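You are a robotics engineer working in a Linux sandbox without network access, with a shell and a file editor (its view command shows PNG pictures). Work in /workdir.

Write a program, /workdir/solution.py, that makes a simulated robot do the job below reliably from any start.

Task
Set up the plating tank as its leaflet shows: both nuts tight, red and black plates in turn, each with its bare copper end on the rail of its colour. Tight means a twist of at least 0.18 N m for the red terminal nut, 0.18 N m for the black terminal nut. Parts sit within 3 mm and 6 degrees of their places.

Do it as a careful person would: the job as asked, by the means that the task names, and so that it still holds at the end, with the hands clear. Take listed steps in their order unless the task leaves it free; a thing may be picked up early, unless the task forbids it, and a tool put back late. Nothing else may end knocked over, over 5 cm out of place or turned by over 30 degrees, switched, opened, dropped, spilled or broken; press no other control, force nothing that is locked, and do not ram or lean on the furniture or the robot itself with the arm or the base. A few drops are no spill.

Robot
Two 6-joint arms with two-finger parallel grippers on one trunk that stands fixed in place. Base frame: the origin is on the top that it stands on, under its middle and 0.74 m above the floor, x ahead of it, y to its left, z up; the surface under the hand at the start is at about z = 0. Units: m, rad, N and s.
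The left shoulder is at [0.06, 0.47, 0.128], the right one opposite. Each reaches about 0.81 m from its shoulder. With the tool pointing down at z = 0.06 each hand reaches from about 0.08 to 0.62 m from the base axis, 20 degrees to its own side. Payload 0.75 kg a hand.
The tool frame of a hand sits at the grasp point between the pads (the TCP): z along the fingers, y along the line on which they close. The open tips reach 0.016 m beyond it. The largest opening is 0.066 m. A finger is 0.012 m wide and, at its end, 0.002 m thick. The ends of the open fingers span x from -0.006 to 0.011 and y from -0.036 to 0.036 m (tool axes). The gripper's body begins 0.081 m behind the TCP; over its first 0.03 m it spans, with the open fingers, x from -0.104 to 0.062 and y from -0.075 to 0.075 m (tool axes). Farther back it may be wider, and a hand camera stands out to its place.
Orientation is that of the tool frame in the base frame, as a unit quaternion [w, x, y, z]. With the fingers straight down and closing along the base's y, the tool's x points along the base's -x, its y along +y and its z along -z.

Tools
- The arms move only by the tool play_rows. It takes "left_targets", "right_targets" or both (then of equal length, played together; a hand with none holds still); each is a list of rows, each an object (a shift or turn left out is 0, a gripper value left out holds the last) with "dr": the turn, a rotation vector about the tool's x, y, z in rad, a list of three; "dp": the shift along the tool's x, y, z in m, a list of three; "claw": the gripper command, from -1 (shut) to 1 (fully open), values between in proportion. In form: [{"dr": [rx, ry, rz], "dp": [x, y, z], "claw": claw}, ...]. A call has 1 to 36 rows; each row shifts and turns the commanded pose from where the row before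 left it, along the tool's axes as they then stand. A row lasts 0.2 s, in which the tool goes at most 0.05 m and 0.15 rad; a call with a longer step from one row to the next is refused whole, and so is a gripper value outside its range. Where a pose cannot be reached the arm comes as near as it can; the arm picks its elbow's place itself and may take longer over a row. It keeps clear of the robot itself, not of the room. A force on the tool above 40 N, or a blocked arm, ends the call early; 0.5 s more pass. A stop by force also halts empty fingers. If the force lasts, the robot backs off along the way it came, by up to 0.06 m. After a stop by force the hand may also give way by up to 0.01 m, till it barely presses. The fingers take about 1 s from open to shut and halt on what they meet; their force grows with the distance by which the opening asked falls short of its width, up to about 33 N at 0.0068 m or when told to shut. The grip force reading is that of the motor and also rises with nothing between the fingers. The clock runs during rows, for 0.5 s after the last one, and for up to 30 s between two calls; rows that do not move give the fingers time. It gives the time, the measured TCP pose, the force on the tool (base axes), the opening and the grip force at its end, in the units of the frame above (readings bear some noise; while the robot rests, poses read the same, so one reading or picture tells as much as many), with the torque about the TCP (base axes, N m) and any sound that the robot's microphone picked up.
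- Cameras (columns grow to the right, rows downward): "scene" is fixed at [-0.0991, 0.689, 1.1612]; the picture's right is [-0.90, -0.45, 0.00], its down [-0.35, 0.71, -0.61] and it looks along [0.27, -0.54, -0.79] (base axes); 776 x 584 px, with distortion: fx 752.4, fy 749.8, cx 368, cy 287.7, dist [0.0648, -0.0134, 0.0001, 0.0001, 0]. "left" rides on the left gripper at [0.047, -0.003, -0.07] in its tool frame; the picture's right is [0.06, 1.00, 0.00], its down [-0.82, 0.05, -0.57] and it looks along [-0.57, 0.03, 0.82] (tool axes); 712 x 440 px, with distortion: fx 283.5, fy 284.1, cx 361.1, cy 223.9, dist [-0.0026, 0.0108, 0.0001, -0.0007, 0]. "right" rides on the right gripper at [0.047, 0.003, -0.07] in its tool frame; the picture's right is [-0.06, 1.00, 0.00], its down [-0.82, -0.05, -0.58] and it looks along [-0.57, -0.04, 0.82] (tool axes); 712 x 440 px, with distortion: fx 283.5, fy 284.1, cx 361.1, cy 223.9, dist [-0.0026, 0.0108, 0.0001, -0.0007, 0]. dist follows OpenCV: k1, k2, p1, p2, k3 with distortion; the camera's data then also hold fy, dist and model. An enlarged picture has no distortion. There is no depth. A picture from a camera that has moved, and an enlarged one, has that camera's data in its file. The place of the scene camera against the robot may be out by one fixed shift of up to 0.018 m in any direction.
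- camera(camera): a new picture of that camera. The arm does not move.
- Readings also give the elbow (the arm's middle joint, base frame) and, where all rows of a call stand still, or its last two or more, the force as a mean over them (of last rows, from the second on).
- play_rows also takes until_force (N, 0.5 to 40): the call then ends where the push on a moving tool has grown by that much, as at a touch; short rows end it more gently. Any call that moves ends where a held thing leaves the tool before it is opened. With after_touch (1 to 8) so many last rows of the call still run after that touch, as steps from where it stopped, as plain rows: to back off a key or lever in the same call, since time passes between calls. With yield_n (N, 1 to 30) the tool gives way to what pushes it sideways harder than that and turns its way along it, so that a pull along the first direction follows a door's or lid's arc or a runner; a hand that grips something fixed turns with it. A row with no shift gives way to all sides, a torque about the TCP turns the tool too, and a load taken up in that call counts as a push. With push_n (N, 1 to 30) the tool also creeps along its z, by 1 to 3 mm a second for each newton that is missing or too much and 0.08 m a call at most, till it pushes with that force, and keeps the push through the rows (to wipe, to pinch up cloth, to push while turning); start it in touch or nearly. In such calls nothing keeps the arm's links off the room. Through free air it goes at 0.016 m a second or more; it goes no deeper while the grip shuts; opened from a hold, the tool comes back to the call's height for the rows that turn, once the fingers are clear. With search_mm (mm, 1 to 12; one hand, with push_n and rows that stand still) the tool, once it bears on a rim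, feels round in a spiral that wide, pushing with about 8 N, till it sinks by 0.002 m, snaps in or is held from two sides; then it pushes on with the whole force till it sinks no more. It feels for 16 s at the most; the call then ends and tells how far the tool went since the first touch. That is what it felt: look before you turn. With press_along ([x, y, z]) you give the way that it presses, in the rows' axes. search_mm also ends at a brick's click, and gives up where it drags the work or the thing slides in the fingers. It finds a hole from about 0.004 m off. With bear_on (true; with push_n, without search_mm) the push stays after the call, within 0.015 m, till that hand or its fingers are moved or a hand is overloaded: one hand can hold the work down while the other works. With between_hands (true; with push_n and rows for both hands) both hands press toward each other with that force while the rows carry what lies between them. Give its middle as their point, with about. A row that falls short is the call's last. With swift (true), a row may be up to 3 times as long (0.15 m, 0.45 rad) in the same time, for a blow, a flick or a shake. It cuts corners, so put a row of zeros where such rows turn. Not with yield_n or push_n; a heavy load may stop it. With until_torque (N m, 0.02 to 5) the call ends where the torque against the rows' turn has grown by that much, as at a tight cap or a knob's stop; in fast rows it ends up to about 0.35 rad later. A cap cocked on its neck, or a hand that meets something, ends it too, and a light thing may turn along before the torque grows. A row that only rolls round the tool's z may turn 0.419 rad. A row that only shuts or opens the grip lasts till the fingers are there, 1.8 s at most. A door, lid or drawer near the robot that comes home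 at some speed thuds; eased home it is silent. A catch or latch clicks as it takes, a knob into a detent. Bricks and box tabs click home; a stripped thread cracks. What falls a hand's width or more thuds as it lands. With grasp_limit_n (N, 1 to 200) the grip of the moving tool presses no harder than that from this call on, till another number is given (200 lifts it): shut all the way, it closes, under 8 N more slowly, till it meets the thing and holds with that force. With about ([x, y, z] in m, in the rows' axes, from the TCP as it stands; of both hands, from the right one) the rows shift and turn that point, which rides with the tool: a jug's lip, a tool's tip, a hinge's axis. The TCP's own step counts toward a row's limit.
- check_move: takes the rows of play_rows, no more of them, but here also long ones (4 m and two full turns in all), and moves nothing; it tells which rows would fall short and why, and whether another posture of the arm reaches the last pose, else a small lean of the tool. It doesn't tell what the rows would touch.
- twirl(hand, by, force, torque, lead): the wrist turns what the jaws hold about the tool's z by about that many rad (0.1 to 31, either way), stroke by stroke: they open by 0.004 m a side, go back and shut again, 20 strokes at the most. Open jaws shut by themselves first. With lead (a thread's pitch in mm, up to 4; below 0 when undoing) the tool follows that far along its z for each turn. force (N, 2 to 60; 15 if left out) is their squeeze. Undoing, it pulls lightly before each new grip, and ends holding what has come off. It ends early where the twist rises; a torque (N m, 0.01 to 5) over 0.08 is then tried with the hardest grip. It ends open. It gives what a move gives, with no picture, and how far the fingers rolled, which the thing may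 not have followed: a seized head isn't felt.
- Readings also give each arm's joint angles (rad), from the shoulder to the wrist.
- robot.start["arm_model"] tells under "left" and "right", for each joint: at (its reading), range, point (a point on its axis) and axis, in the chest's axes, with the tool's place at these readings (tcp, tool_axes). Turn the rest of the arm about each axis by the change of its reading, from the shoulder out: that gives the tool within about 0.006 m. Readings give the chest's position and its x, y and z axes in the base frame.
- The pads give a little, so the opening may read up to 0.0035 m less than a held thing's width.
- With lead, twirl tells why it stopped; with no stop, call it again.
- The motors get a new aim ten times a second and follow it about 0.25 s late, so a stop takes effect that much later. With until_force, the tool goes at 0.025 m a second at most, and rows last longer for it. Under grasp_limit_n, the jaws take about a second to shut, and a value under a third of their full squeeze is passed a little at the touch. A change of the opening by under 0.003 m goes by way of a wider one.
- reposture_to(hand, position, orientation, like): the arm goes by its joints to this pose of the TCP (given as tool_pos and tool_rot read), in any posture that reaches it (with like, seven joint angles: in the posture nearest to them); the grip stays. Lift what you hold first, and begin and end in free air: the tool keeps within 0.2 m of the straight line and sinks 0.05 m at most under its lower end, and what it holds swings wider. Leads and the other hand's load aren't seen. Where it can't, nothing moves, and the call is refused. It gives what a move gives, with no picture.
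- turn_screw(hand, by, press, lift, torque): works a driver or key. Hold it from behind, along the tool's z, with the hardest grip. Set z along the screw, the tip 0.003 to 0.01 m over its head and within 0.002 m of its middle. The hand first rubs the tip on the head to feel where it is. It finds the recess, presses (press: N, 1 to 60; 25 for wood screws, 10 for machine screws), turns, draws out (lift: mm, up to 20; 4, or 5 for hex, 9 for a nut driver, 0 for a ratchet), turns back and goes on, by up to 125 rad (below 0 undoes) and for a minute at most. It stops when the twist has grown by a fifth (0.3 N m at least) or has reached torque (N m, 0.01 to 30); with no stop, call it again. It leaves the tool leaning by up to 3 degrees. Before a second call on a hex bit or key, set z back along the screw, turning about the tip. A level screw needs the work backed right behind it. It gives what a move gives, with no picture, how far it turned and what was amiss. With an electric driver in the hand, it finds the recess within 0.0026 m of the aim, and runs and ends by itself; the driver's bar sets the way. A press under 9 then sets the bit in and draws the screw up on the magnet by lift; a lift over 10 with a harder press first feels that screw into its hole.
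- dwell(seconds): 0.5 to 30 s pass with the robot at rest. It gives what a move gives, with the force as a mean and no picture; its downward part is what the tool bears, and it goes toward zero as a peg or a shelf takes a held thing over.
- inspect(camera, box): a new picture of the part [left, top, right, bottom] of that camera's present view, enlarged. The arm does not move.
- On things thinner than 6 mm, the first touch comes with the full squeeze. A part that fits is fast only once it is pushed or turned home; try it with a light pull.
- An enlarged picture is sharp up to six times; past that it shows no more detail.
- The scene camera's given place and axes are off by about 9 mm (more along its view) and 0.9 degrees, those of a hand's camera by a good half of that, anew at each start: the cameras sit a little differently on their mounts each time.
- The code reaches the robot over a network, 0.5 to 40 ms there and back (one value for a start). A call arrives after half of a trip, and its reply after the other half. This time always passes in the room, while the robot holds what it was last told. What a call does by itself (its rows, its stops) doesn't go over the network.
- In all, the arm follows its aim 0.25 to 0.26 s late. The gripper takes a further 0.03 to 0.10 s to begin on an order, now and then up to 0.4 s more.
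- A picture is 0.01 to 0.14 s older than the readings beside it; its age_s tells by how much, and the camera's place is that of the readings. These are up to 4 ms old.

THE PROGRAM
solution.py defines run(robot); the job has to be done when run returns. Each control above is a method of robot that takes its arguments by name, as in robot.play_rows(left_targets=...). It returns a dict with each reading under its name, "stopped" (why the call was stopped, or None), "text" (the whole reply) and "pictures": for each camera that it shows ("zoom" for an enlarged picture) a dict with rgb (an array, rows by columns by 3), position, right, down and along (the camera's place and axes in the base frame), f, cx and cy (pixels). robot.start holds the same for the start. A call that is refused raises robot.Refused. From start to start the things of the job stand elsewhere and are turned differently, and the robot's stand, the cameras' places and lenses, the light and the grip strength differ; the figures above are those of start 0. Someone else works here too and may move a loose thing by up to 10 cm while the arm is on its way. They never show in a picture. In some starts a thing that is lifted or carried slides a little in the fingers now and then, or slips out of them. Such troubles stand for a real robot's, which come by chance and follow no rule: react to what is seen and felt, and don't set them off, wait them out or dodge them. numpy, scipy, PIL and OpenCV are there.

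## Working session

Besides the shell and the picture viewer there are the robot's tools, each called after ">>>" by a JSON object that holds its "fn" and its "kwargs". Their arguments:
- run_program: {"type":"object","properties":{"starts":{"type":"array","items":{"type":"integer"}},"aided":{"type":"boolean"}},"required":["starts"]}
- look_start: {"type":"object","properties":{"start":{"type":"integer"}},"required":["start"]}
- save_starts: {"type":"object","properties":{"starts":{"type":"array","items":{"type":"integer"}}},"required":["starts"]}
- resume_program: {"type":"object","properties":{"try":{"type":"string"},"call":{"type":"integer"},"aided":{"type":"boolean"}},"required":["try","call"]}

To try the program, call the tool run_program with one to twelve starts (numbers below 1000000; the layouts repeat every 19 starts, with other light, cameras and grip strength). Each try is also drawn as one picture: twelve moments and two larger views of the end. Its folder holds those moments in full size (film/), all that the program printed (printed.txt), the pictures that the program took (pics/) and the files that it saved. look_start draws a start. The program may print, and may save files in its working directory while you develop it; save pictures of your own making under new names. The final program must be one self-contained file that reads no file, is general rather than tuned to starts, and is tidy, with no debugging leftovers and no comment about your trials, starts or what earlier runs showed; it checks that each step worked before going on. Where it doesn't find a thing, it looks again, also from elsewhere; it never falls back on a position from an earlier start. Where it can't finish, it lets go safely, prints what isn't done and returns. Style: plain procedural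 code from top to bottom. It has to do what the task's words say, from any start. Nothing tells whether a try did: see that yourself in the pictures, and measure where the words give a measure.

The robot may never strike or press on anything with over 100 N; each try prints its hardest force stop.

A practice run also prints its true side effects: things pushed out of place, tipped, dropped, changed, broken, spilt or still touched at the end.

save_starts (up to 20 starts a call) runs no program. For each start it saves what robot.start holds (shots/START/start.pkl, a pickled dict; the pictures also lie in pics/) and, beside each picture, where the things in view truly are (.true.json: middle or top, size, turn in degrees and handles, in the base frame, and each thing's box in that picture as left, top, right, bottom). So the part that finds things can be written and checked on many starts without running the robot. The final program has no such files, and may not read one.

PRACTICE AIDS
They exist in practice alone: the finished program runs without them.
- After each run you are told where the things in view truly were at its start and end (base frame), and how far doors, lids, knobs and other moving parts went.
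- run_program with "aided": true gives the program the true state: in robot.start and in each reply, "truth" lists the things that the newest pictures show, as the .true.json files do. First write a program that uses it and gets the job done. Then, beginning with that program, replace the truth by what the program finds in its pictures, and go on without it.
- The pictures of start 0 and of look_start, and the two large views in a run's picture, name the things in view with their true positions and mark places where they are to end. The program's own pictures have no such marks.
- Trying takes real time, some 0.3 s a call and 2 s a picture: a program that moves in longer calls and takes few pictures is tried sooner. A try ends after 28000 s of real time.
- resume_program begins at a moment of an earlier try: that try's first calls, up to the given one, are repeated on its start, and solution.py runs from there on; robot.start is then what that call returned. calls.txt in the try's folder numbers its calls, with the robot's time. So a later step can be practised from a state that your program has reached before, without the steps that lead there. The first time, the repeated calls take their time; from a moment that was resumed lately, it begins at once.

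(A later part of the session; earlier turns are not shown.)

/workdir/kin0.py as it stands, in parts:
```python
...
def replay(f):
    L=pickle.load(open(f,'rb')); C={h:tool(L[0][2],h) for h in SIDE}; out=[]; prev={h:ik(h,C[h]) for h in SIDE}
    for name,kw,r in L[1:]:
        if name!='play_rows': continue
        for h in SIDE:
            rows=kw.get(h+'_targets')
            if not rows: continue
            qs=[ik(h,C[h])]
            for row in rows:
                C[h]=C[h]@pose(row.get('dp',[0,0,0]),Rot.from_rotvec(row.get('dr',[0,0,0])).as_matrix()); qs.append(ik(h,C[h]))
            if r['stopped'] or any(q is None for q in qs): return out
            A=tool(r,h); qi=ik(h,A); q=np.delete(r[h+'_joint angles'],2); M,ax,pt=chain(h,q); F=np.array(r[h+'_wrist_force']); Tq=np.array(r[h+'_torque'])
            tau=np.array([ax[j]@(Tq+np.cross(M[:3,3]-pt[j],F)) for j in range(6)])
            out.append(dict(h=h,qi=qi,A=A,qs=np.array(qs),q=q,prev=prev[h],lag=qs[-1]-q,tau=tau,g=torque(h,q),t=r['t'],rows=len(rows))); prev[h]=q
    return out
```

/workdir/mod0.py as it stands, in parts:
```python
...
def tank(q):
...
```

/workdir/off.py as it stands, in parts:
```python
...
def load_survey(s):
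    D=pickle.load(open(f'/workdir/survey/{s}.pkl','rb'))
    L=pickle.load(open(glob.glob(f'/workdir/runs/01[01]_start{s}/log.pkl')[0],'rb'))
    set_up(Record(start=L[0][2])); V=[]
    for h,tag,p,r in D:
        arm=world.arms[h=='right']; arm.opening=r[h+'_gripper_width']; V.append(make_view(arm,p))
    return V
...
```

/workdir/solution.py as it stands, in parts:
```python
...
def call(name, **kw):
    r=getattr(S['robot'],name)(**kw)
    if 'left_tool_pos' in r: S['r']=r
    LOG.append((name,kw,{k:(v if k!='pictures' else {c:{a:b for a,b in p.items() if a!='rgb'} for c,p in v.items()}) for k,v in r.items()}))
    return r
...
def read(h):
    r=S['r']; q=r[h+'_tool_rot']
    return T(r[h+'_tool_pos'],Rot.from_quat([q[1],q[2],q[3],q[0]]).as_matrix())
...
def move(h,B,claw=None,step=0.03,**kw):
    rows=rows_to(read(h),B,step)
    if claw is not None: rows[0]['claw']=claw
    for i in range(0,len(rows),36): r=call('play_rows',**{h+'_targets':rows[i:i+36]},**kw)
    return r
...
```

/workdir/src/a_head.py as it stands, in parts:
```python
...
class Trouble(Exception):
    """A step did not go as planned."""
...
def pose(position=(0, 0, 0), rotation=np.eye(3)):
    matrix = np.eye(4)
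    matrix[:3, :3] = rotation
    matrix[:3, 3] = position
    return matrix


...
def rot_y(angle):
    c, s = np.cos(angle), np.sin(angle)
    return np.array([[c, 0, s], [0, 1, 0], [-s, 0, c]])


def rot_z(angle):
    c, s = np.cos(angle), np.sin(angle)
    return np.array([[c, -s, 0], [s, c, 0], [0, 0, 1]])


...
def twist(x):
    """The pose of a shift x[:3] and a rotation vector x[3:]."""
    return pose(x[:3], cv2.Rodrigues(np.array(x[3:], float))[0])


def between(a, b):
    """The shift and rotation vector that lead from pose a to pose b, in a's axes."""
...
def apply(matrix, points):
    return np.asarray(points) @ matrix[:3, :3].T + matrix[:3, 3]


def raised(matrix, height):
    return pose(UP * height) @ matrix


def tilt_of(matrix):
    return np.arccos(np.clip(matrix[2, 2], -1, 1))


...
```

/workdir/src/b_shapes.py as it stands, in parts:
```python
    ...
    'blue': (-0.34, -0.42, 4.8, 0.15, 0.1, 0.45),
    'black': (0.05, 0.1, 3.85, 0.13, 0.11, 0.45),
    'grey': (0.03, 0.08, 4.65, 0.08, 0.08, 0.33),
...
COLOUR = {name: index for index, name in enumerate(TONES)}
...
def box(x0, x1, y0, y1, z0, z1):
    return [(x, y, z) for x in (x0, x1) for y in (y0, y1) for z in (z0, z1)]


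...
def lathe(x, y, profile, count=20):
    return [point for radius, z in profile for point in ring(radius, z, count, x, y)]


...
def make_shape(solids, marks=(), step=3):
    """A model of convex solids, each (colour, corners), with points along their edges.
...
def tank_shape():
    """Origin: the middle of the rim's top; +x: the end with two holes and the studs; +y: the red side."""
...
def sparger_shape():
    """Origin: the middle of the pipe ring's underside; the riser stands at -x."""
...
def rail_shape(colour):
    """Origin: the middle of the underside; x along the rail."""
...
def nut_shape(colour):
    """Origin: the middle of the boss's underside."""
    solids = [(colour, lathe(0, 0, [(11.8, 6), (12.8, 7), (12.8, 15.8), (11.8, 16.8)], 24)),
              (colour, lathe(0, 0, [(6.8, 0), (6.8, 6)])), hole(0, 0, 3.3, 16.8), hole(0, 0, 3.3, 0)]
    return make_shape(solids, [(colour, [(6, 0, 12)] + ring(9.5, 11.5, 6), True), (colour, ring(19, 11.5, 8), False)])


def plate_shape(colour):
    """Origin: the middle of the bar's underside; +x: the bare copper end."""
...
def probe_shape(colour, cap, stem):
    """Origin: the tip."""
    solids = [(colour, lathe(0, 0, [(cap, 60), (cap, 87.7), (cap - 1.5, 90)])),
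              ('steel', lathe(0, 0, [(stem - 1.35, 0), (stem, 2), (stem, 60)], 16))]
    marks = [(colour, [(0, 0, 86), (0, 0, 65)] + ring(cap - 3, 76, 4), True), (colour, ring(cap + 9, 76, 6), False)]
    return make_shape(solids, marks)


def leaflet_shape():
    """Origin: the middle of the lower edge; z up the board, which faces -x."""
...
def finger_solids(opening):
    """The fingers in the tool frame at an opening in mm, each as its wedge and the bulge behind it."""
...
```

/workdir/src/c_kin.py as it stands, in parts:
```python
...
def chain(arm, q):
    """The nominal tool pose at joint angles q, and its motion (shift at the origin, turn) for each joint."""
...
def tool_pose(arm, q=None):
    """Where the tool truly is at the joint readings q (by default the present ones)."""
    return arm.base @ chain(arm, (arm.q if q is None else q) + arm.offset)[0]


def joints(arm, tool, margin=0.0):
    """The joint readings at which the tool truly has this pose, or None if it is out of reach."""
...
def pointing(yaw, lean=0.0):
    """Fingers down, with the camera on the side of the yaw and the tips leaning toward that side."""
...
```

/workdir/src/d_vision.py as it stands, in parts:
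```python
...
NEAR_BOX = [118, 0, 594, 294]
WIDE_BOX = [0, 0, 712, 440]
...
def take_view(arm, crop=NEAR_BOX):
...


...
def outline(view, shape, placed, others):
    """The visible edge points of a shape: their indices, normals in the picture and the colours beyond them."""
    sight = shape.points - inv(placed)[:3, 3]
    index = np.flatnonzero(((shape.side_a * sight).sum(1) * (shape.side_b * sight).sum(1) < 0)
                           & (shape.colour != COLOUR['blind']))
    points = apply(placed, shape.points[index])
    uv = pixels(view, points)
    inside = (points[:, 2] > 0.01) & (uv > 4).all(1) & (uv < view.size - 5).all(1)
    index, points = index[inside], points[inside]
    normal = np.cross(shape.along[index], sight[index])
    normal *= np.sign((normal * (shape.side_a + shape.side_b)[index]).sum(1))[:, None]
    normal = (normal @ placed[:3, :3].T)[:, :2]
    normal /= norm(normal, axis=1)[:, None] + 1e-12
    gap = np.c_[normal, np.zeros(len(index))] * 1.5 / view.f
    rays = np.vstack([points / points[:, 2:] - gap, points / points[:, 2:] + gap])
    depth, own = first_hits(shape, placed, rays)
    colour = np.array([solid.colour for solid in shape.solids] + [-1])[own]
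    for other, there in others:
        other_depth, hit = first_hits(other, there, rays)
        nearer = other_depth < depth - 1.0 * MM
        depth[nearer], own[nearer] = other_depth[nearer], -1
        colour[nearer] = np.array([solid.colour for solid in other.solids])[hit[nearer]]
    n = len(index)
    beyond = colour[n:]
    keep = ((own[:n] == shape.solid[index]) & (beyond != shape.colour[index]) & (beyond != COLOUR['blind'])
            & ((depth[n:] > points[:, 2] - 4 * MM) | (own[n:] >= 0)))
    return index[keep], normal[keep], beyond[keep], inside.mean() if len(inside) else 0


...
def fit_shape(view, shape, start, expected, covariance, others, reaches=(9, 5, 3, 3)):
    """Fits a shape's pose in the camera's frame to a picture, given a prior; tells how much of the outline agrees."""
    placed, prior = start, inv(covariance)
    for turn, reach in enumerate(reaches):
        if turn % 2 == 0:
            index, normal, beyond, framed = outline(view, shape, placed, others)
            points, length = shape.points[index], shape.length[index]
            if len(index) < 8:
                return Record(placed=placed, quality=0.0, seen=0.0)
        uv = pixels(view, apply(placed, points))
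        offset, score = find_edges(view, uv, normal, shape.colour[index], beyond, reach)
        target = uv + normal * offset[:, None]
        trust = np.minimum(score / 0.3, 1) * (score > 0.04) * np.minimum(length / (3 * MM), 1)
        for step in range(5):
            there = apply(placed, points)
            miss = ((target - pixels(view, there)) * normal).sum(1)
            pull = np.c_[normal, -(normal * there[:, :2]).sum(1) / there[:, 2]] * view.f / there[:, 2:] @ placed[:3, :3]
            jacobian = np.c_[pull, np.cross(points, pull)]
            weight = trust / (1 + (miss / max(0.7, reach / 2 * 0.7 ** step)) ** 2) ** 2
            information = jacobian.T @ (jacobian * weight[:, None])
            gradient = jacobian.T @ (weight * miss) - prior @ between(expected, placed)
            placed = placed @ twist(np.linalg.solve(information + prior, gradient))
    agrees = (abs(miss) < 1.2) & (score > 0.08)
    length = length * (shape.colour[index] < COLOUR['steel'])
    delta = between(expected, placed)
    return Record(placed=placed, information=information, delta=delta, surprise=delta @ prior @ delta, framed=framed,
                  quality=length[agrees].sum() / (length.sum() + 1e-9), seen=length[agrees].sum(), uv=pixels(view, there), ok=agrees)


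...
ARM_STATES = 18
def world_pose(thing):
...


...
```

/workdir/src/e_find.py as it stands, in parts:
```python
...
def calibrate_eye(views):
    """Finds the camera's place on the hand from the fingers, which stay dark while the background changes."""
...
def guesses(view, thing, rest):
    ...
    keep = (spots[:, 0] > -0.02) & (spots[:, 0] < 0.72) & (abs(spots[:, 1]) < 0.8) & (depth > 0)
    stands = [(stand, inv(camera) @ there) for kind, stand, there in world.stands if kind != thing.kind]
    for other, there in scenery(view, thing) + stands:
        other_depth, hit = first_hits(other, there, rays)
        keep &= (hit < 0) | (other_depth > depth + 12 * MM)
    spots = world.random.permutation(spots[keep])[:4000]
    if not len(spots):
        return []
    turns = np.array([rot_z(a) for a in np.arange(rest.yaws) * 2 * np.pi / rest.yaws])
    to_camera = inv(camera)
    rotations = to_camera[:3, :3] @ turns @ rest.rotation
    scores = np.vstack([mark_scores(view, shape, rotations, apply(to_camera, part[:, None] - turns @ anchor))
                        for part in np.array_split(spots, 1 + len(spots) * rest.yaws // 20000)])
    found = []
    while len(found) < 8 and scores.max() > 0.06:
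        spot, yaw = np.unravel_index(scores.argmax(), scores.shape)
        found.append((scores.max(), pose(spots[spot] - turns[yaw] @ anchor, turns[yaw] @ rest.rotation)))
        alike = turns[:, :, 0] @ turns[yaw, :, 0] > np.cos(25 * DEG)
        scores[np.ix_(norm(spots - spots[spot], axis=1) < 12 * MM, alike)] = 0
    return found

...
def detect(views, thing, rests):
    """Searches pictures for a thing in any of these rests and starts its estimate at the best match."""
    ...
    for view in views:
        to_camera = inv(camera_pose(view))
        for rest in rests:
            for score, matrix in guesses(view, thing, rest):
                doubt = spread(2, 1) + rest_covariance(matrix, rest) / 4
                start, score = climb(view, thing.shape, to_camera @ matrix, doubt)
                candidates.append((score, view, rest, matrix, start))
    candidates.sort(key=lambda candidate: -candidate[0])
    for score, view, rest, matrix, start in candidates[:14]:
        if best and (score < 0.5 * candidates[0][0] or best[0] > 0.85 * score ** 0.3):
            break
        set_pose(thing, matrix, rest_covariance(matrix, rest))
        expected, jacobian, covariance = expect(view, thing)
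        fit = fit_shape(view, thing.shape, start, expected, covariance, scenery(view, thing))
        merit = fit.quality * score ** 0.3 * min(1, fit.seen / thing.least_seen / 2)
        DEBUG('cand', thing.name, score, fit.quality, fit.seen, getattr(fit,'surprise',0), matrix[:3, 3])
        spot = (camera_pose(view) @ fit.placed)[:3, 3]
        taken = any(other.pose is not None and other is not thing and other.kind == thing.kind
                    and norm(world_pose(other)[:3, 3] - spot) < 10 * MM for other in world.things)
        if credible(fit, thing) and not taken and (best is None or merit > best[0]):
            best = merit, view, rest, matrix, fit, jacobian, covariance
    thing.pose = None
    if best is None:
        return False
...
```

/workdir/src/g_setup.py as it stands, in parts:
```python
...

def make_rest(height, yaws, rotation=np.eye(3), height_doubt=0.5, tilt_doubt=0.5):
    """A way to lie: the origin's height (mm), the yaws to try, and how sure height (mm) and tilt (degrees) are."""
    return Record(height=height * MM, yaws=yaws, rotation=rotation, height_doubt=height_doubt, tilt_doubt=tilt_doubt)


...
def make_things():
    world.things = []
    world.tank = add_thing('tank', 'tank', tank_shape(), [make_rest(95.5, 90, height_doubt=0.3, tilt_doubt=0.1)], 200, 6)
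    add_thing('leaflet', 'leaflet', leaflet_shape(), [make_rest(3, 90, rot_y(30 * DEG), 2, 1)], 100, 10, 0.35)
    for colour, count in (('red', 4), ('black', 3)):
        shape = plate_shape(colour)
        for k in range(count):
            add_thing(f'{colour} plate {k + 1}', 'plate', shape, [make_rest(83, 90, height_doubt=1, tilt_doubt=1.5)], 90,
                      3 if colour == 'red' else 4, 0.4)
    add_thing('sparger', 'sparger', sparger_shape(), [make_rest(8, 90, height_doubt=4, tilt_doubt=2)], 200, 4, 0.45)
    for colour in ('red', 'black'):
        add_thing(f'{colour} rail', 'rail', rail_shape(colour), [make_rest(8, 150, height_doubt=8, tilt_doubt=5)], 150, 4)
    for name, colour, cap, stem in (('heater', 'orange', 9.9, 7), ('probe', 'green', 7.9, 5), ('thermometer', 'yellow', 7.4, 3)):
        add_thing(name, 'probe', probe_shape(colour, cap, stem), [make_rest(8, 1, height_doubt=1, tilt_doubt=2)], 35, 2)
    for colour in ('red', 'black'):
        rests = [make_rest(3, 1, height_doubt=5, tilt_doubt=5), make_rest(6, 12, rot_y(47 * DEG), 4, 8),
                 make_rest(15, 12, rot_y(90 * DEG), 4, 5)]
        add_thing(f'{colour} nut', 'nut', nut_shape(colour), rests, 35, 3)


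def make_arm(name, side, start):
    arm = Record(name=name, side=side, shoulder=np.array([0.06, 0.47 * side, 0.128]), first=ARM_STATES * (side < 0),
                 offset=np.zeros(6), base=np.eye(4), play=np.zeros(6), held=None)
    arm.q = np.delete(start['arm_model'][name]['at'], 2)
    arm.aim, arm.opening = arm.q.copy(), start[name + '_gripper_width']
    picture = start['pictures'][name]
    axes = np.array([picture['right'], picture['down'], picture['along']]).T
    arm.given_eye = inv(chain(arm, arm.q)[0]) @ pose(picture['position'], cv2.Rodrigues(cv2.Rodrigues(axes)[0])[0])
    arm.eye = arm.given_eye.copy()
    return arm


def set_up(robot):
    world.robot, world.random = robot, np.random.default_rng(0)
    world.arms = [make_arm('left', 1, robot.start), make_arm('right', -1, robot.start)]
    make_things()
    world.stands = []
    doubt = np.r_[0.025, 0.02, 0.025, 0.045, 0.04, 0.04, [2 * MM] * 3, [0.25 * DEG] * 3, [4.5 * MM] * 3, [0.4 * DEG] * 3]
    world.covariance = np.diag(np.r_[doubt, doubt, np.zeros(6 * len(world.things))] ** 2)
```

View /workdir/v/s3.png

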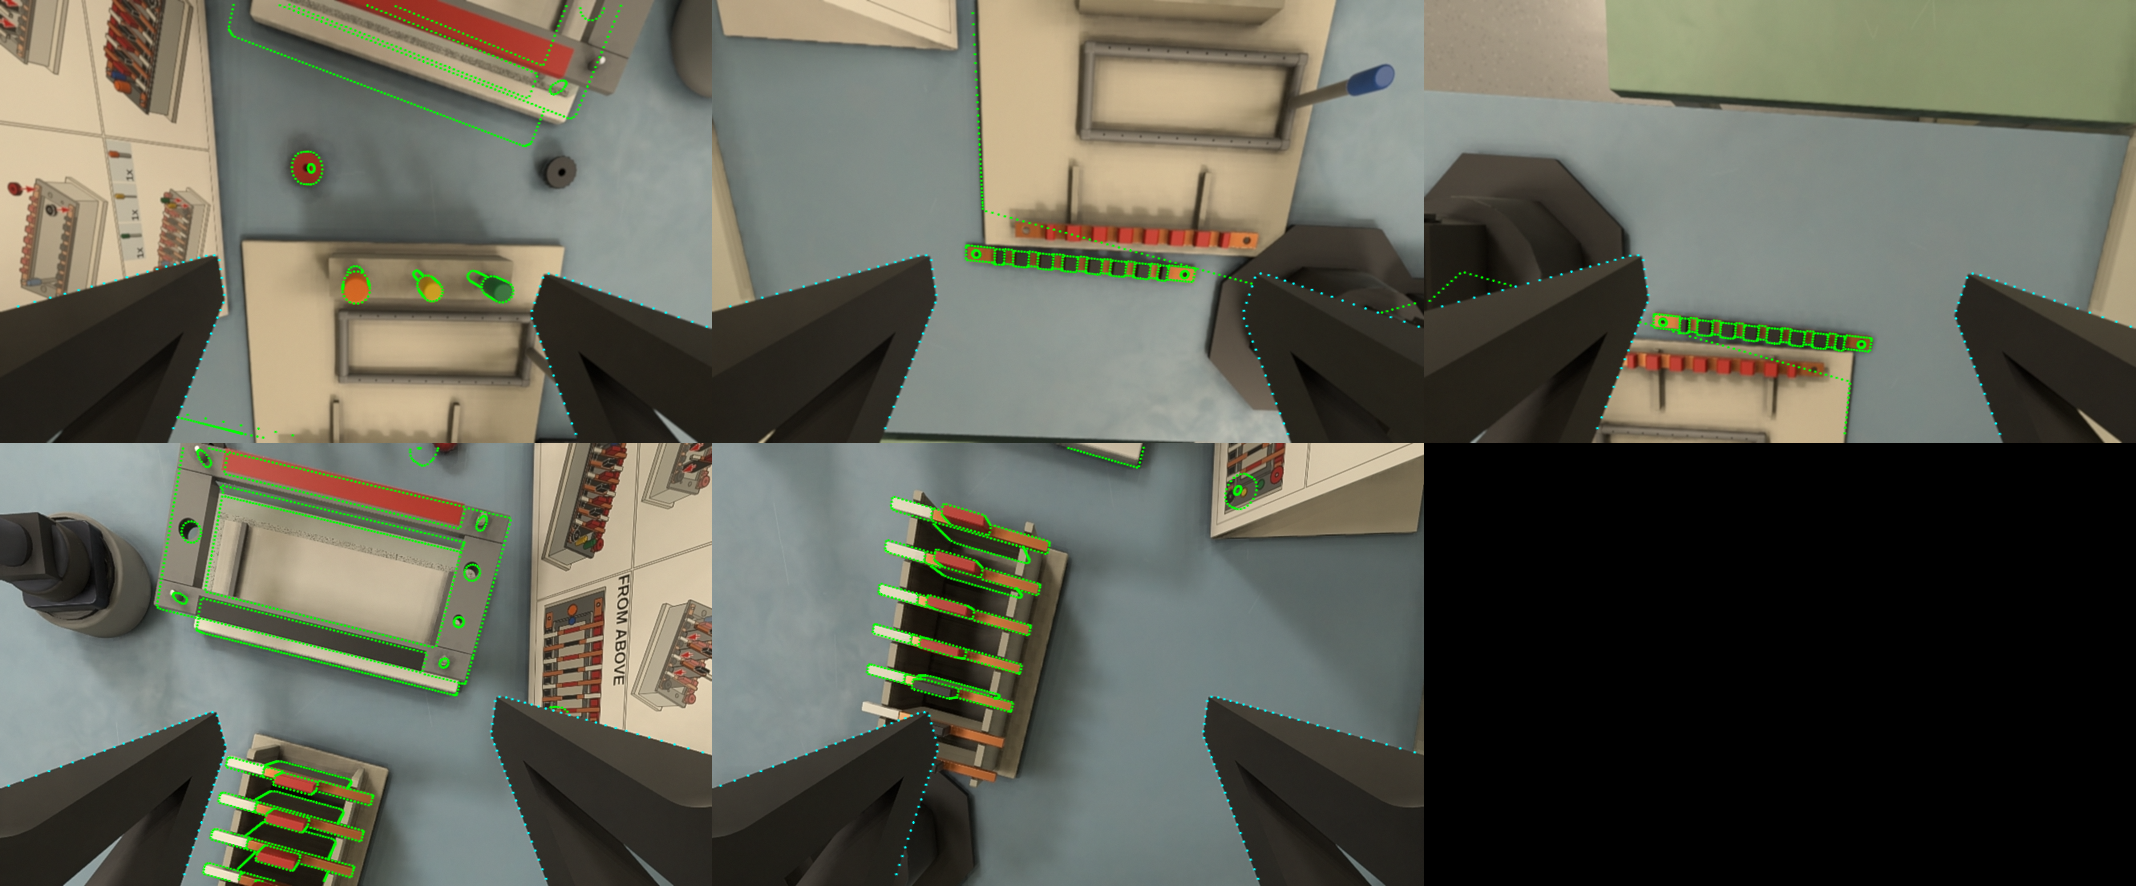

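```bash
cd /workdir; export OMP_NUM_THREADS=1 OPENBLAS_NUM_THREADS=1; python - <<'E'
p='src/b_shapes.py'; s=open(p).read()
s=s.replace("'black': (0.05, 0.1, 3.85, 0.13, 0.11, 0.45)","'black': (0.05, 0.1, 3.95, 0.13, 0.11, 0.5)")
open(p,'w').write(s)
p='src/d_vision.py'; s=open(p).read()
s=s.replace("return Record(placed=placed, quality=0.0, seen=0.0)","return Record(placed=placed, quality=0.0, seen=0.0, snug=0.0)")
s=s.replace("""    length = length * (shape.colour[index] < COLOUR['steel'])
""","""    snug = np.average(np.exp(-miss ** 2) * agrees, weights=length * (shape.colour[index] != COLOUR['steel']) + 1e-9)
    length = length * (shape.colour[index] < COLOUR['steel'])
""")
s=s.replace("framed=framed,","snug=snug,")
s=s.replace("index, normal, beyond, framed = outline","index, normal, beyond = outline").replace(", inside.mean() if len(inside) else 0\n","\n")
open(p,'w').write(s)
p='src/e_find.py'; s=open(p).read()
s=s.replace("turns = np.array([rot_z(a) for a in np.arange(rest.yaws) * 2 * np.pi / rest.yaws])","turns = np.array([rot_z(yaw * DEG) for yaw in rest.yaws])")
s=s.replace("len(spots) * rest.yaws // 20000","len(spots) * len(turns) // 20000")
s=s.replace("""candidates[:14]:
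        if best and (score < 0.5 * candidates[0][0] or best[0] > 0.85 * score ** 0.3):
            break""","""candidates[:60 if thing.kind == 'nut' else 14]:
        if best and best[0] > 0.9 * score ** 0.3:
            break""")
s=s.replace("merit = fit.quality * score ** 0.3 *","merit = fit.snug * rest.odds * score ** 0.3 *")
s=s.replace("DEBUG('cand', thing.name, score, fit.quality,","DEBUG('cand', thing.name, score, tilt_of(matrix)/DEG, fit.snug, fit.quality,")
open(p,'w').write(s)
p='src/g_setup.py'; s=open(p).read()
a=s.index("def make_rest"); b=s.index("def make_arm")
s=s[:a]+'''def make_rest(height, yaws, rotation=np.eye(3), height_doubt=0.5, tilt_doubt=0.5, odds=1.0):
    """A way to lie: the origin's height (mm), the yaws to try, and how sure height (mm) and tilt (degrees) are."""
    return Record(height=height * MM, yaws=yaws, rotation=rotation, height_doubt=height_doubt, tilt_doubt=tilt_doubt,
                  odds=odds)


def add_thing(name, kind, shape, rests, least_seen, grain=3, least_quality=0.55):
    first = 2 * ARM_STATES + 6 * len(world.things)
    thing = Record(name=name, kind=kind, shape=shape, rests=rests, least_seen=least_seen * MM, grain=grain * MM,
                   least_quality=least_quality, slot=slice(first, first + 6), pose=None, hand=None, done=False)
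    world.things.append(thing)
    return thing


def make_things():
    world.things, round_about = [], range(0, 360, 4)
    world.tank = add_thing('tank', 'tank', tank_shape(), [make_rest(95.5, round_about, height_doubt=0.3, tilt_doubt=0.1)], 200, 6)
    for colour, count in (('red', 4), ('black', 3)):
        shape, rests = plate_shape(colour), [make_rest(83, round_about, height_doubt=1, tilt_doubt=1.5)]
        for k in range(count):
            add_thing(f'{colour} plate {k + 1}', 'plate', shape, rests, 90, 3 if colour == 'red' else 4, 0.4)
    add_thing('sparger', 'sparger', sparger_shape(), [make_rest(8, round_about, height_doubt=4, tilt_doubt=2)], 200, 4, 0.45)
    for colour in ('red', 'black'):
        rests = [make_rest(8, np.arange(0, 360, 2.4), height_doubt=8, tilt_doubt=5)]
        add_thing(f'{colour} rail', 'rail', rail_shape(colour), rests, 150, 4)
    for name, colour, cap, stem in (('heater', 'orange', 9.9, 7), ('probe', 'green', 7.9, 5), ('thermometer', 'yellow', 7.4, 3)):
        add_thing(name, 'probe', probe_shape(colour, cap, stem), [make_rest(8, [0], height_doubt=1, tilt_doubt=2)], 35, 2)
    add_thing('leaflet', 'leaflet', leaflet_shape(), [make_rest(3, range(-30, 31, 3), rot_y(30 * DEG), 2, 1)], 150, 10, 0.35)
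    for colour in ('red', 'black'):
        rests = [make_rest(3, [0], height_doubt=5, tilt_doubt=5), make_rest(6, range(0, 360, 30), rot_y(47 * DEG), 4, 6, 0.9),
                 make_rest(15, range(0, 360, 30), rot_y(90 * DEG), 4, 5, 0.9)]
        add_thing(f'{colour} nut', 'nut', nut_shape(colour), rests, 35, 3, 0.75)


'''+s[b:]
s=s.replace("play=np.zeros(6), held=None)","play=np.zeros(6), bias=np.zeros(6), held=None)")
s=s.replace("    world.stands = []\n","""    trunk = make_shape([('grey', lathe(0, 0, [(58, 0), (58, 70)])), ('grey', lathe(0, 0, [(30, 70), (30, 600)], 10))], step=10)
    foot = make_shape([('grey', lathe(0, 0, [(100, 0), (100, 15), (60, 50), (60, 130)], 24))], step=10)
    world.stands = [('trunk', trunk, np.eye(4))] + [('foot', foot, pose(arm.shoulder * [1, 1, 0])) for arm in world.arms]
""")
open(p,'w').write(s)
E
cat > src/h_move.py <<'E'
# ---------------------------------------------------------------- moving

BAND = np.array([5, 6, 5.5, 1.5, 2, 4]) * 1e-3
CRUISE = 0.15
WIDE_OPEN = 66 * MM
BODY = [('blind', box(-104, 62, -75, 75, -111, -81)), ('blind', box(30, 65, -22, 22, -95, -58)),
        ('blind', box(-60, 60, -60, 60, -230, -111))]


def take_in(reply):
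    """Notes the joint readings, refined by the tool's position, and the openings."""
    for arm in world.arms:
        q = np.delete(reply[arm.name + '_joint angles'], 2)
        tool, motion = chain(arm, q)
        shifts = motion[:3] + np.cross(motion[3:].T, tool[:3, 3]).T
        arm.q = q + np.linalg.pinv(shifts) @ (reply[arm.name + '_tool_pos'] - tool[:3, 3])
        arm.opening = reply[arm.name + '_gripper_width']


def lose_aim(arm):
    arm.aim, arm.play = arm.q + arm.bias, np.zeros(6)


def play(arm, rows):
    for first in range(0, len(rows), 36):
        reply = world.robot.play_rows(**{arm.name + '_targets': rows[first:first + 36]})
        take_in(reply)
        if reply['stopped']:
            lose_aim(arm)
            raise Trouble(f'the {arm.name} arm was stopped ({reply["stopped"]})')


def rows_to(arm, aim):
    """The rows that take the arm's aim to these joint angles."""
    tool = chain(arm, arm.aim)[0]
    whole, rows = between(tool, chain(arm, aim)[0]), []
    count = 1 + int(max(norm(whole[:3]) / 0.035, norm(whole[3:]) / 0.13, abs(aim - arm.aim).max() / 0.13))
    for q in np.linspace(arm.aim, aim, count + 1)[1:]:
        last, tool = tool, chain(arm, q)[0]
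        step = between(last, tool)
        rows.append({'dp': step[:3].tolist(), 'dr': step[3:].tolist()})
    arm.aim = aim
    return rows


def follow(arm, path, learn=True):
    """Leads the joint readings along a path. The aim runs ahead by the sag (bias) and by the friction (BAND)."""
    rows, wanted = [], arm.q
    for q in path:
        moves = abs(q - wanted) > 0.0009
        arm.play = np.where(moves, np.sign(q - wanted), arm.play)
        wanted = np.where(moves, q, wanted)
        rows += rows_to(arm, wanted + arm.bias + BAND * arm.play)
    play(arm, rows + [{}] * (len(rows) > 2))
    DEBUG('follow', arm.name, (arm.q - wanted) * 1000, arm.play, arm.bias * 1000)
    if abs(arm.q - wanted).max() > 0.08:
        lose_aim(arm)
        raise Trouble(f'the {arm.name} arm did not get where it was sent')
    if learn:
        arm.bias = arm.aim - arm.q - BAND * arm.play


def joints_for(arm, tool):
    q = joints(arm, tool)
    if q is None:
        raise Trouble(f'a pose is out of the {arm.name} arm\'s reach')
    return q


def settle(arm, tool):
    """Brings the tool to a nearby pose, as exactly as the encoders allow."""
    goal = joints_for(arm, tool)
    for _ in range(5):
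        miss = between(tool_pose(arm), tool)
        if norm((tool[:3, :3] @ miss[:3])[:2]) < 0.5 * MM and norm(miss[:3]) < 1.2 * MM and norm(miss[3:]) < 0.25 * DEG:
            break
        follow(arm, np.linspace(arm.q, goal, 2 + int(norm(miss[:3]) / 0.02))[1:])


def rise(arm, height):
    """Goes straight up, as far as the arm reaches."""
    path = [joints(arm, raised(tool_pose(arm), h), 0.03) for h in np.linspace(0, height, 2 + int(height / 0.01))[1:]]
    path = path[:[q is None for q in path + [None]].index(True)]
    if path:
        follow(arm, path)


def lower(arm, tool, height):
    """Comes straight down to a pose from a height over it, in short steps; tells how far over it the tool was held up."""
    follow(arm, [joints_for(arm, raised(tool, height))])
    free_bias = arm.bias
    for step in np.linspace(height, 0, 2 + int(height / 0.0045))[1:]:
        follow(arm, [joints_for(arm, raised(tool, step))], learn=False)
        left = tool_pose(arm)[2, 3] - tool[2, 3]
        DEBUG('lower', step * 1000, (tool_pose(arm)[:3, 3] - raised(tool, step)[:3, 3]) * 1000)
        if left - step > 2.6 * MM:
            break
        if left - step < 1.3 * MM:
            arm.bias = np.clip(arm.aim - arm.q - BAND * arm.play, free_bias - 0.005, free_bias + 0.005)
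    arm.bias = free_bias
    play(arm, rows_to(arm, arm.q + arm.bias + BAND * arm.play))
    return left


def grip(arm, opening):
    play(arm, [{'claw': float(np.clip((opening + 0.5 * MM) / (33 * MM) - 1, -1, 1)) if opening else -1.0}, {}])


def hand_solids(opening):
    key = round(opening / MM)
    if key not in world.hands:
        world.hands[key] = make_shape(finger_solids(key) + BODY, step=50).solids
    return world.hands[key]


def obstacles(*but):
    """Points on the edges of all known things and stands."""
    placed = [(thing.shape, world_pose(thing)) for thing in world.things
              if thing.pose is not None and thing.hand is None and not any(thing is other for other in but)]
    placed += [(shape, there) for kind, shape, there in world.stands]
    leaflet = [apply(there, [(0, y, z) for y in np.arange(-0.2, 0.21, 0.02) for z in np.arange(0.02, 0.3, 0.02)])
               for shape, there in placed if shape is world.leaflet.shape]
    return np.vstack([apply(there, shape.points) for shape, there in placed] + leaflet)


def gaps(solids, placed, points):
    """For each solid: about how far the nearest of the points is, up to 30 mm."""
    local, found = apply(inv(placed), points[norm(points - placed[:3, 3], axis=1) < 0.28]), []
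    for solid in solids:
        near = local[((local > solid.corners.min(0) - 0.03) & (local < solid.corners.max(0) + 0.03)).all(1)]
        found.append((near @ solid.planes[:, :3].T + solid.planes[:, 3]).max(1).min(initial=0.03))
    return np.array(found)


def lifted(arm, q):
    """The joints with the arm swung up at the shoulder till the hand and its load pass over everything."""
    corners = np.vstack([solid.corners for solid in hand_solids(arm.opening)]
                        + ([apply(arm.held.pose, arm.held.shape.corners)] if arm.held else []))
    q = q.copy()
    for _ in range(3):
        points = apply(tool_pose(arm, q), corners)
        low = points[points[:, 2].argmin()]
        q[1] -= max(CRUISE - low[2], 0) / max(norm((low - arm.shoulder)[:2]), 0.2)
    return q


def route(arm, start, goal):
    return [lifted(arm, q) for q in np.linspace(start, goal, 2 + int(abs(goal - start).max() / 0.06))]


def room_along(arm, path):
    points = obstacles()
    points = points[points[:, 2] > CRUISE - 0.015]
    tools = [tool_pose(arm, q) for q in path]
    room = [gaps(hand_solids(arm.opening), tool, points).min() for tool in tools]
    return min(room + [gaps(arm.held.shape.solids, tool @ arm.held.pose, points).min() for tool in tools if arm.held])


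def travel(arm, goal):
    """Goes up, over and down to these joint readings, with the other arm out of the way."""
    for other in world.arms:
        if other is not arm and abs(other.q - other.home).max() > 0.1:
            follow(other, route(other, other.q, other.home))
    path = route(arm, arm.q, goal)
    if room_along(arm, path) < 0.012:
        detours = [route(arm, arm.q, via) + route(arm, via, goal) for via in
                   (np.r_[(arm.q[0] + goal[0]) / 2, arm.home[1:5], roll] for roll in (arm.q[5], goal[5]))]
        path = max([path] + detours, key=lambda candidate: room_along(arm, candidate))
    for k in range(6):
        world.covariance[arm.first + k, arm.first + k] += 0.001 ** 2 * norm(goal - arm.q)
    follow(arm, path + [goal])


# ---------------------------------------------------------------- looking about

E
cat > src/i_look.py <<'E'
# Where the left camera goes to see the table: x, y, z, yaw and lean (degrees). The right one mirrors it.
SURVEY = [(0.28, 0.03, 0.42, -90, 22), (0.29, 0.2, 0.43, -90, 17), (0.31, 0.37, 0.44, -90, 17), (0.33, 0.53, 0.44, 90, 17)]
AHEAD = 0.2, 0.2, 0.42, -20, 48


def view_from(arm, x, y, z, yaw, lean, crop=NEAR_BOX):
    rotation = pointing(yaw * arm.side * DEG, lean * DEG)
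    travel(arm, joints_for(arm, pose([x, y * arm.side, z] - rotation @ arm.eye[:3, 3], rotation)))
    return take_view(arm, crop)


def view_of(arm, point, distance, crop=NEAR_BOX):
    """A picture of a point from a distance, from one of the sides that the arm reaches easily."""
    choices = []
    for yaw in range(0, 360, 20):
        for lean in (10, 20, 30, 40):
            rotation = pointing(yaw * DEG, lean * DEG)
            sight = rotation @ rot_y(-14 * DEG)[:, 2]
            q = joints(arm, pose(point - distance * sight - rotation @ arm.eye[:3, 3], rotation), 0.1)
            if q is not None and q[2] > 0.6:
                choices.append((abs(lean - 15) / 15 + abs(q - arm.q).max() / 3 + world.random.random(), q))
    for cost, q in sorted(choices, key=lambda choice: choice[0]):
        if room_along(arm, [lifted(arm, q)]) > 0.02:
            travel(arm, lifted(arm, q))
            return take_view(arm, crop)
    raise Trouble(f'the {arm.name} camera cannot be brought over a place')
E
cat > z_dev.py <<'E'
import pickle, time
np.set_printoptions(precision=4, suppress=True, linewidth=200)
LOGF=None
def DEBUG(tag,*a):
    global LOGF
    if LOGF is None: LOGF=open('debug.txt','w',buffering=1)
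    print(tag,*[(np.round(x,2) if np.ndim(x)==0 else np.round(x,1)) if not isinstance(x,str) else x for x in a],file=LOGF)
E
cat > z_e7.py <<'E'
def run(robot):
    set_up(robot); D=[]
    for arm in world.arms:
        for spec in SURVEY:
            D.append(view_from(arm,*spec))
        if arm.side>0: D.append(view_from(arm,*AHEAD,WIDE_BOX))
    for arm in world.arms: calibrate_eye([v for v in D if v.arm is arm and v.f>400])
    detect(D,world.tank,world.tank.rests)
    for arm in world.arms[::-1]: D.append(view_of(arm,world.tank.pose[:3,3],0.33))
    pickle.dump(dict(start=robot.start,views=[(v.arm.name,v.q,v.opening,v.image.astype('u1'),v.f,v.centre) for v in D]),open('data.pkl','wb'))
    for arm in world.arms:
        T=pose([.3,.33*arm.side,.2],pointing(-1*arm.side,.2)); travel(arm,joints(arm,T))
        for k in range(4):
            T2=T@twist(world.random.normal(size=6)*[.003,.003,.003,.02,.02,.02]); settle(arm,T2); DEBUG('settled',between(tool_pose(arm),T2)*1000)
        DEBUG('left',1000*lower(arm,raised(T2,-.05),.045)); rise(arm,.05)
E
python - <<'E'
p='/workdir/src/g_setup.py'; s=open(p).read()
s=s.replace("    add_thing('leaflet'","    world.leaflet = add_thing('leaflet'")
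s=s.replace("    arm.eye = arm.given_eye.copy()\n","    arm.eye = arm.given_eye.copy()\n    arm.home = joints(arm, pose([0.27, 0.47 * side, 0.3], pointing(0, 10 * DEG)))\n")
s=s.replace("world.robot, world.random = robot, np.random.default_rng(0)","world.robot, world.random, world.hands = robot, np.random.default_rng(0), {}")
open(p,'w').write(s)
E
cat > mk.sh <<'E'
#!/bin/bash
cd /workdir; cat src/[a-y]_*.py z_dev.py "$@" > solution.py; python -m py_compile solution.py
E
chmod +x mk.sh; ./mk.sh z_e7.py; python - <<'E'
from off import *
load_survey(0)
for arm in world.arms:
    print(arm.q,arm.home)
    for x,y,z,yaw,lean in SURVEY+[AHEAD]:
        R=pointing(yaw*arm.side*DEG,lean*DEG); print(joints(arm,pose([x,y*arm.side,z]-R@arm.eye[:3,3],R)))
E
```

```text
[0.9365 0.4711 0.859  0.0007 1.8333 0.9308] None
[1.0115 0.2626 0.896  0.2008 1.6514 2.6321]
[ 0.6876 -0.1494  1.3569  0.2312  1.7379  2.3195]
[ 0.0685 -0.2867  1.455   0.3175  1.935   1.7589]
[ 0.0843 -0.2064  1.3792 -0.3224  1.9751 -1.6133]
[ 1.4876 -0.4177  1.837  -0.7611  1.3625 -1.98  ]
[0.8941 0.2492 1.0853 0.0018 1.8274 0.8885] None
[1.0133 0.2642 0.8929 0.2002 1.6526 2.634 ]
[ 0.6903 -0.1492  1.3562  0.2307  1.7379  2.3222]
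[ 0.0711 -0.288   1.4555  0.3174  1.9349  1.7616]
[ 0.0819 -0.2047  1.377  -0.3225  1.9749 -1.6158]
[ 1.4867 -0.4154  1.8337 -0.7607  1.3627 -1.9813]
```

```bash
cd /workdir; sed -i 's/    arm.home = joints.*/    arm.home = np.array([0, -0.3, 1.4, 0, 1.75, 0])/' src/g_setup.py; ./mk.sh z_e7.py; python - <<'E'
from off import *
load_survey(0)
print(tool_pose(world.arms[0],world.arms[0].home))
E
```

```text
[[-0.9578  0.      0.2875  0.353 ]
 [ 0.      1.      0.      0.47  ]
 [-0.2875  0.     -0.9578  0.3769]
 [ 0.      0.      0.      1.    ]]
```

>>> {"fn": "run_program", "kwargs": {"starts": [3,6]}}

```text
start 3: the program ran to its end; ended at 173 s after 97 calls; force stops 0; side effects: none; picture: runs/012_start3/film.png
truly, at the start (base frame, m): plating tank middle [0.238, -0.023, 0.054], turned -16.0 degrees; air sparger middle [0.219, 0.267, 0.069], turned 0.0 degrees; red bus rail middle [0.255, 0.383, 0.023], turned 0.0 degrees; black bus rail middle [0.304, 0.416, 0.007], turned -3.0 degrees; anode plate middle [0.208, -0.188, 0.062], turned -107.0 degrees; cathode plate middle [0.172, -0.311, 0.062], turned -107.0 degrees; anode plate middle [0.199, -0.219, 0.062], turned -107.0 degrees; cathode plate middle [0.162, -0.342, 0.062], turned -107.0 degrees; anode plate middle [0.19, -0.25, 0.062], turned -107.0 degrees; cathode plate middle [0.153, -0.372, 0.062], turned -107.0 degrees; anode plate middle [0.181, -0.28, 0.062], turned -107.0 degrees; immersion heater middle [0.295, 0.195, 0.053], turned -90.0 degrees; stem thermometer middle [0.24, 0.195, 0.053], turned -90.0 degrees; reference probe middle [0.19, 0.195, 0.053], turned -90.0 degrees; red terminal nut middle [0.339, 0.109, 0.009], turned -162.0 degrees; black terminal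 nut middle [0.127, 0.109, 0.009], turned -74.0 degrees
truly, at the end (base frame, m): plating tank middle [0.238, -0.023, 0.054], turned -16.0 degrees; air sparger middle [0.219, 0.267, 0.069], turned 0.0 degrees; red bus rail middle [0.255, 0.383, 0.023], turned 0.0 degrees; black bus rail middle [0.304, 0.416, 0.007], turned -3.0 degrees; anode plate middle [0.208, -0.188, 0.062], turned -107.0 degrees; cathode plate middle [0.172, -0.311, 0.062], turned -107.0 degrees; anode plate middle [0.199, -0.219, 0.062], turned -107.0 degrees; cathode plate middle [0.162, -0.342, 0.062], turned -107.0 degrees; anode plate middle [0.19, -0.25, 0.062], turned -107.0 degrees; cathode plate middle [0.153, -0.372, 0.062], turned -107.0 degrees; anode plate middle [0.181, -0.28, 0.062], turned -107.0 degrees; immersion heater middle [0.295, 0.195, 0.053], turned -90.0 degrees; stem thermometer middle [0.24, 0.195, 0.053], turned -90.0 degrees; reference probe middle [0.19, 0.195, 0.053], turned -90.0 degrees; red terminal nut middle [0.339, 0.109, 0.009], turned -162.0 degrees; black terminal nut middle [0.127, 0.109, 0.009], turned -74.0 degrees

start 6: the program ran to its end; ended at 177 s after 99 calls; force stops 0; side effects: none; picture: runs/012_start6/film.png
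truly, at the start (base frame, m): plating tank middle [0.263, -0.034, 0.054], turned -179.0 degrees; air sparger middle [0.318, 0.284, 0.069], turned 1.0 degrees; red bus rail middle [0.366, 0.477, 0.007], turned 163.0 degrees; black bus rail middle [0.353, 0.355, 0.023], turned 1.0 degrees; anode plate middle [0.272, -0.19, 0.062], turned -76.0 degrees; cathode plate middle [0.303, -0.314, 0.062], turned -76.0 degrees; anode plate middle [0.28, -0.221, 0.062], turned -76.0 degrees; cathode plate middle [0.311, -0.345, 0.062], turned -76.0 degrees; anode plate middle [0.288, -0.252, 0.062], turned -76.0 degrees; cathode plate middle [0.318, -0.376, 0.062], turned -76.0 degrees; anode plate middle [0.295, -0.283, 0.062], turned -76.0 degrees; immersion heater middle [0.396, 0.214, 0.053], turned -89.0 degrees; stem thermometer middle [0.341, 0.213, 0.053], turned -89.0 degrees; reference probe middle [0.291, 0.212, 0.053], turned -89.0 degrees; red terminal nut middle [0.464, 0.208, 0.017], turned 0.0 degrees; black terminal nut middle [0.512, 0.382, 0.013], turned -89.0 degrees
truly, at the end (base frame, m): plating tank middle [0.263, -0.034, 0.054], turned -179.0 degrees; air sparger middle [0.318, 0.284, 0.069], turned 1.0 degrees; red bus rail middle [0.366, 0.477, 0.007], turned 163.0 degrees; black bus rail middle [0.353, 0.355, 0.023], turned 1.0 degrees; anode plate middle [0.272, -0.19, 0.062], turned -76.0 degrees; cathode plate middle [0.303, -0.314, 0.062], turned -76.0 degrees; anode plate middle [0.28, -0.221, 0.062], turned -76.0 degrees; cathode plate middle [0.311, -0.345, 0.062], turned -76.0 degrees; anode plate middle [0.288, -0.252, 0.062], turned -76.0 degrees; cathode plate middle [0.318, -0.376, 0.062], turned -76.0 degrees; anode plate middle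 [0.295, -0.283, 0.062], turned -76.0 degrees; immersion heater middle [0.396, 0.214, 0.053], turned -89.0 degrees; stem thermometer middle [0.341, 0.213, 0.053], turned -89.0 degrees; reference probe middle [0.291, 0.212, 0.053], turned -89.0 degrees; red terminal nut middle [0.464, 0.208, 0.017], turned 0.0 degrees; black terminal nut middle [0.512, 0.382, 0.013], turned -89.0 degrees
```

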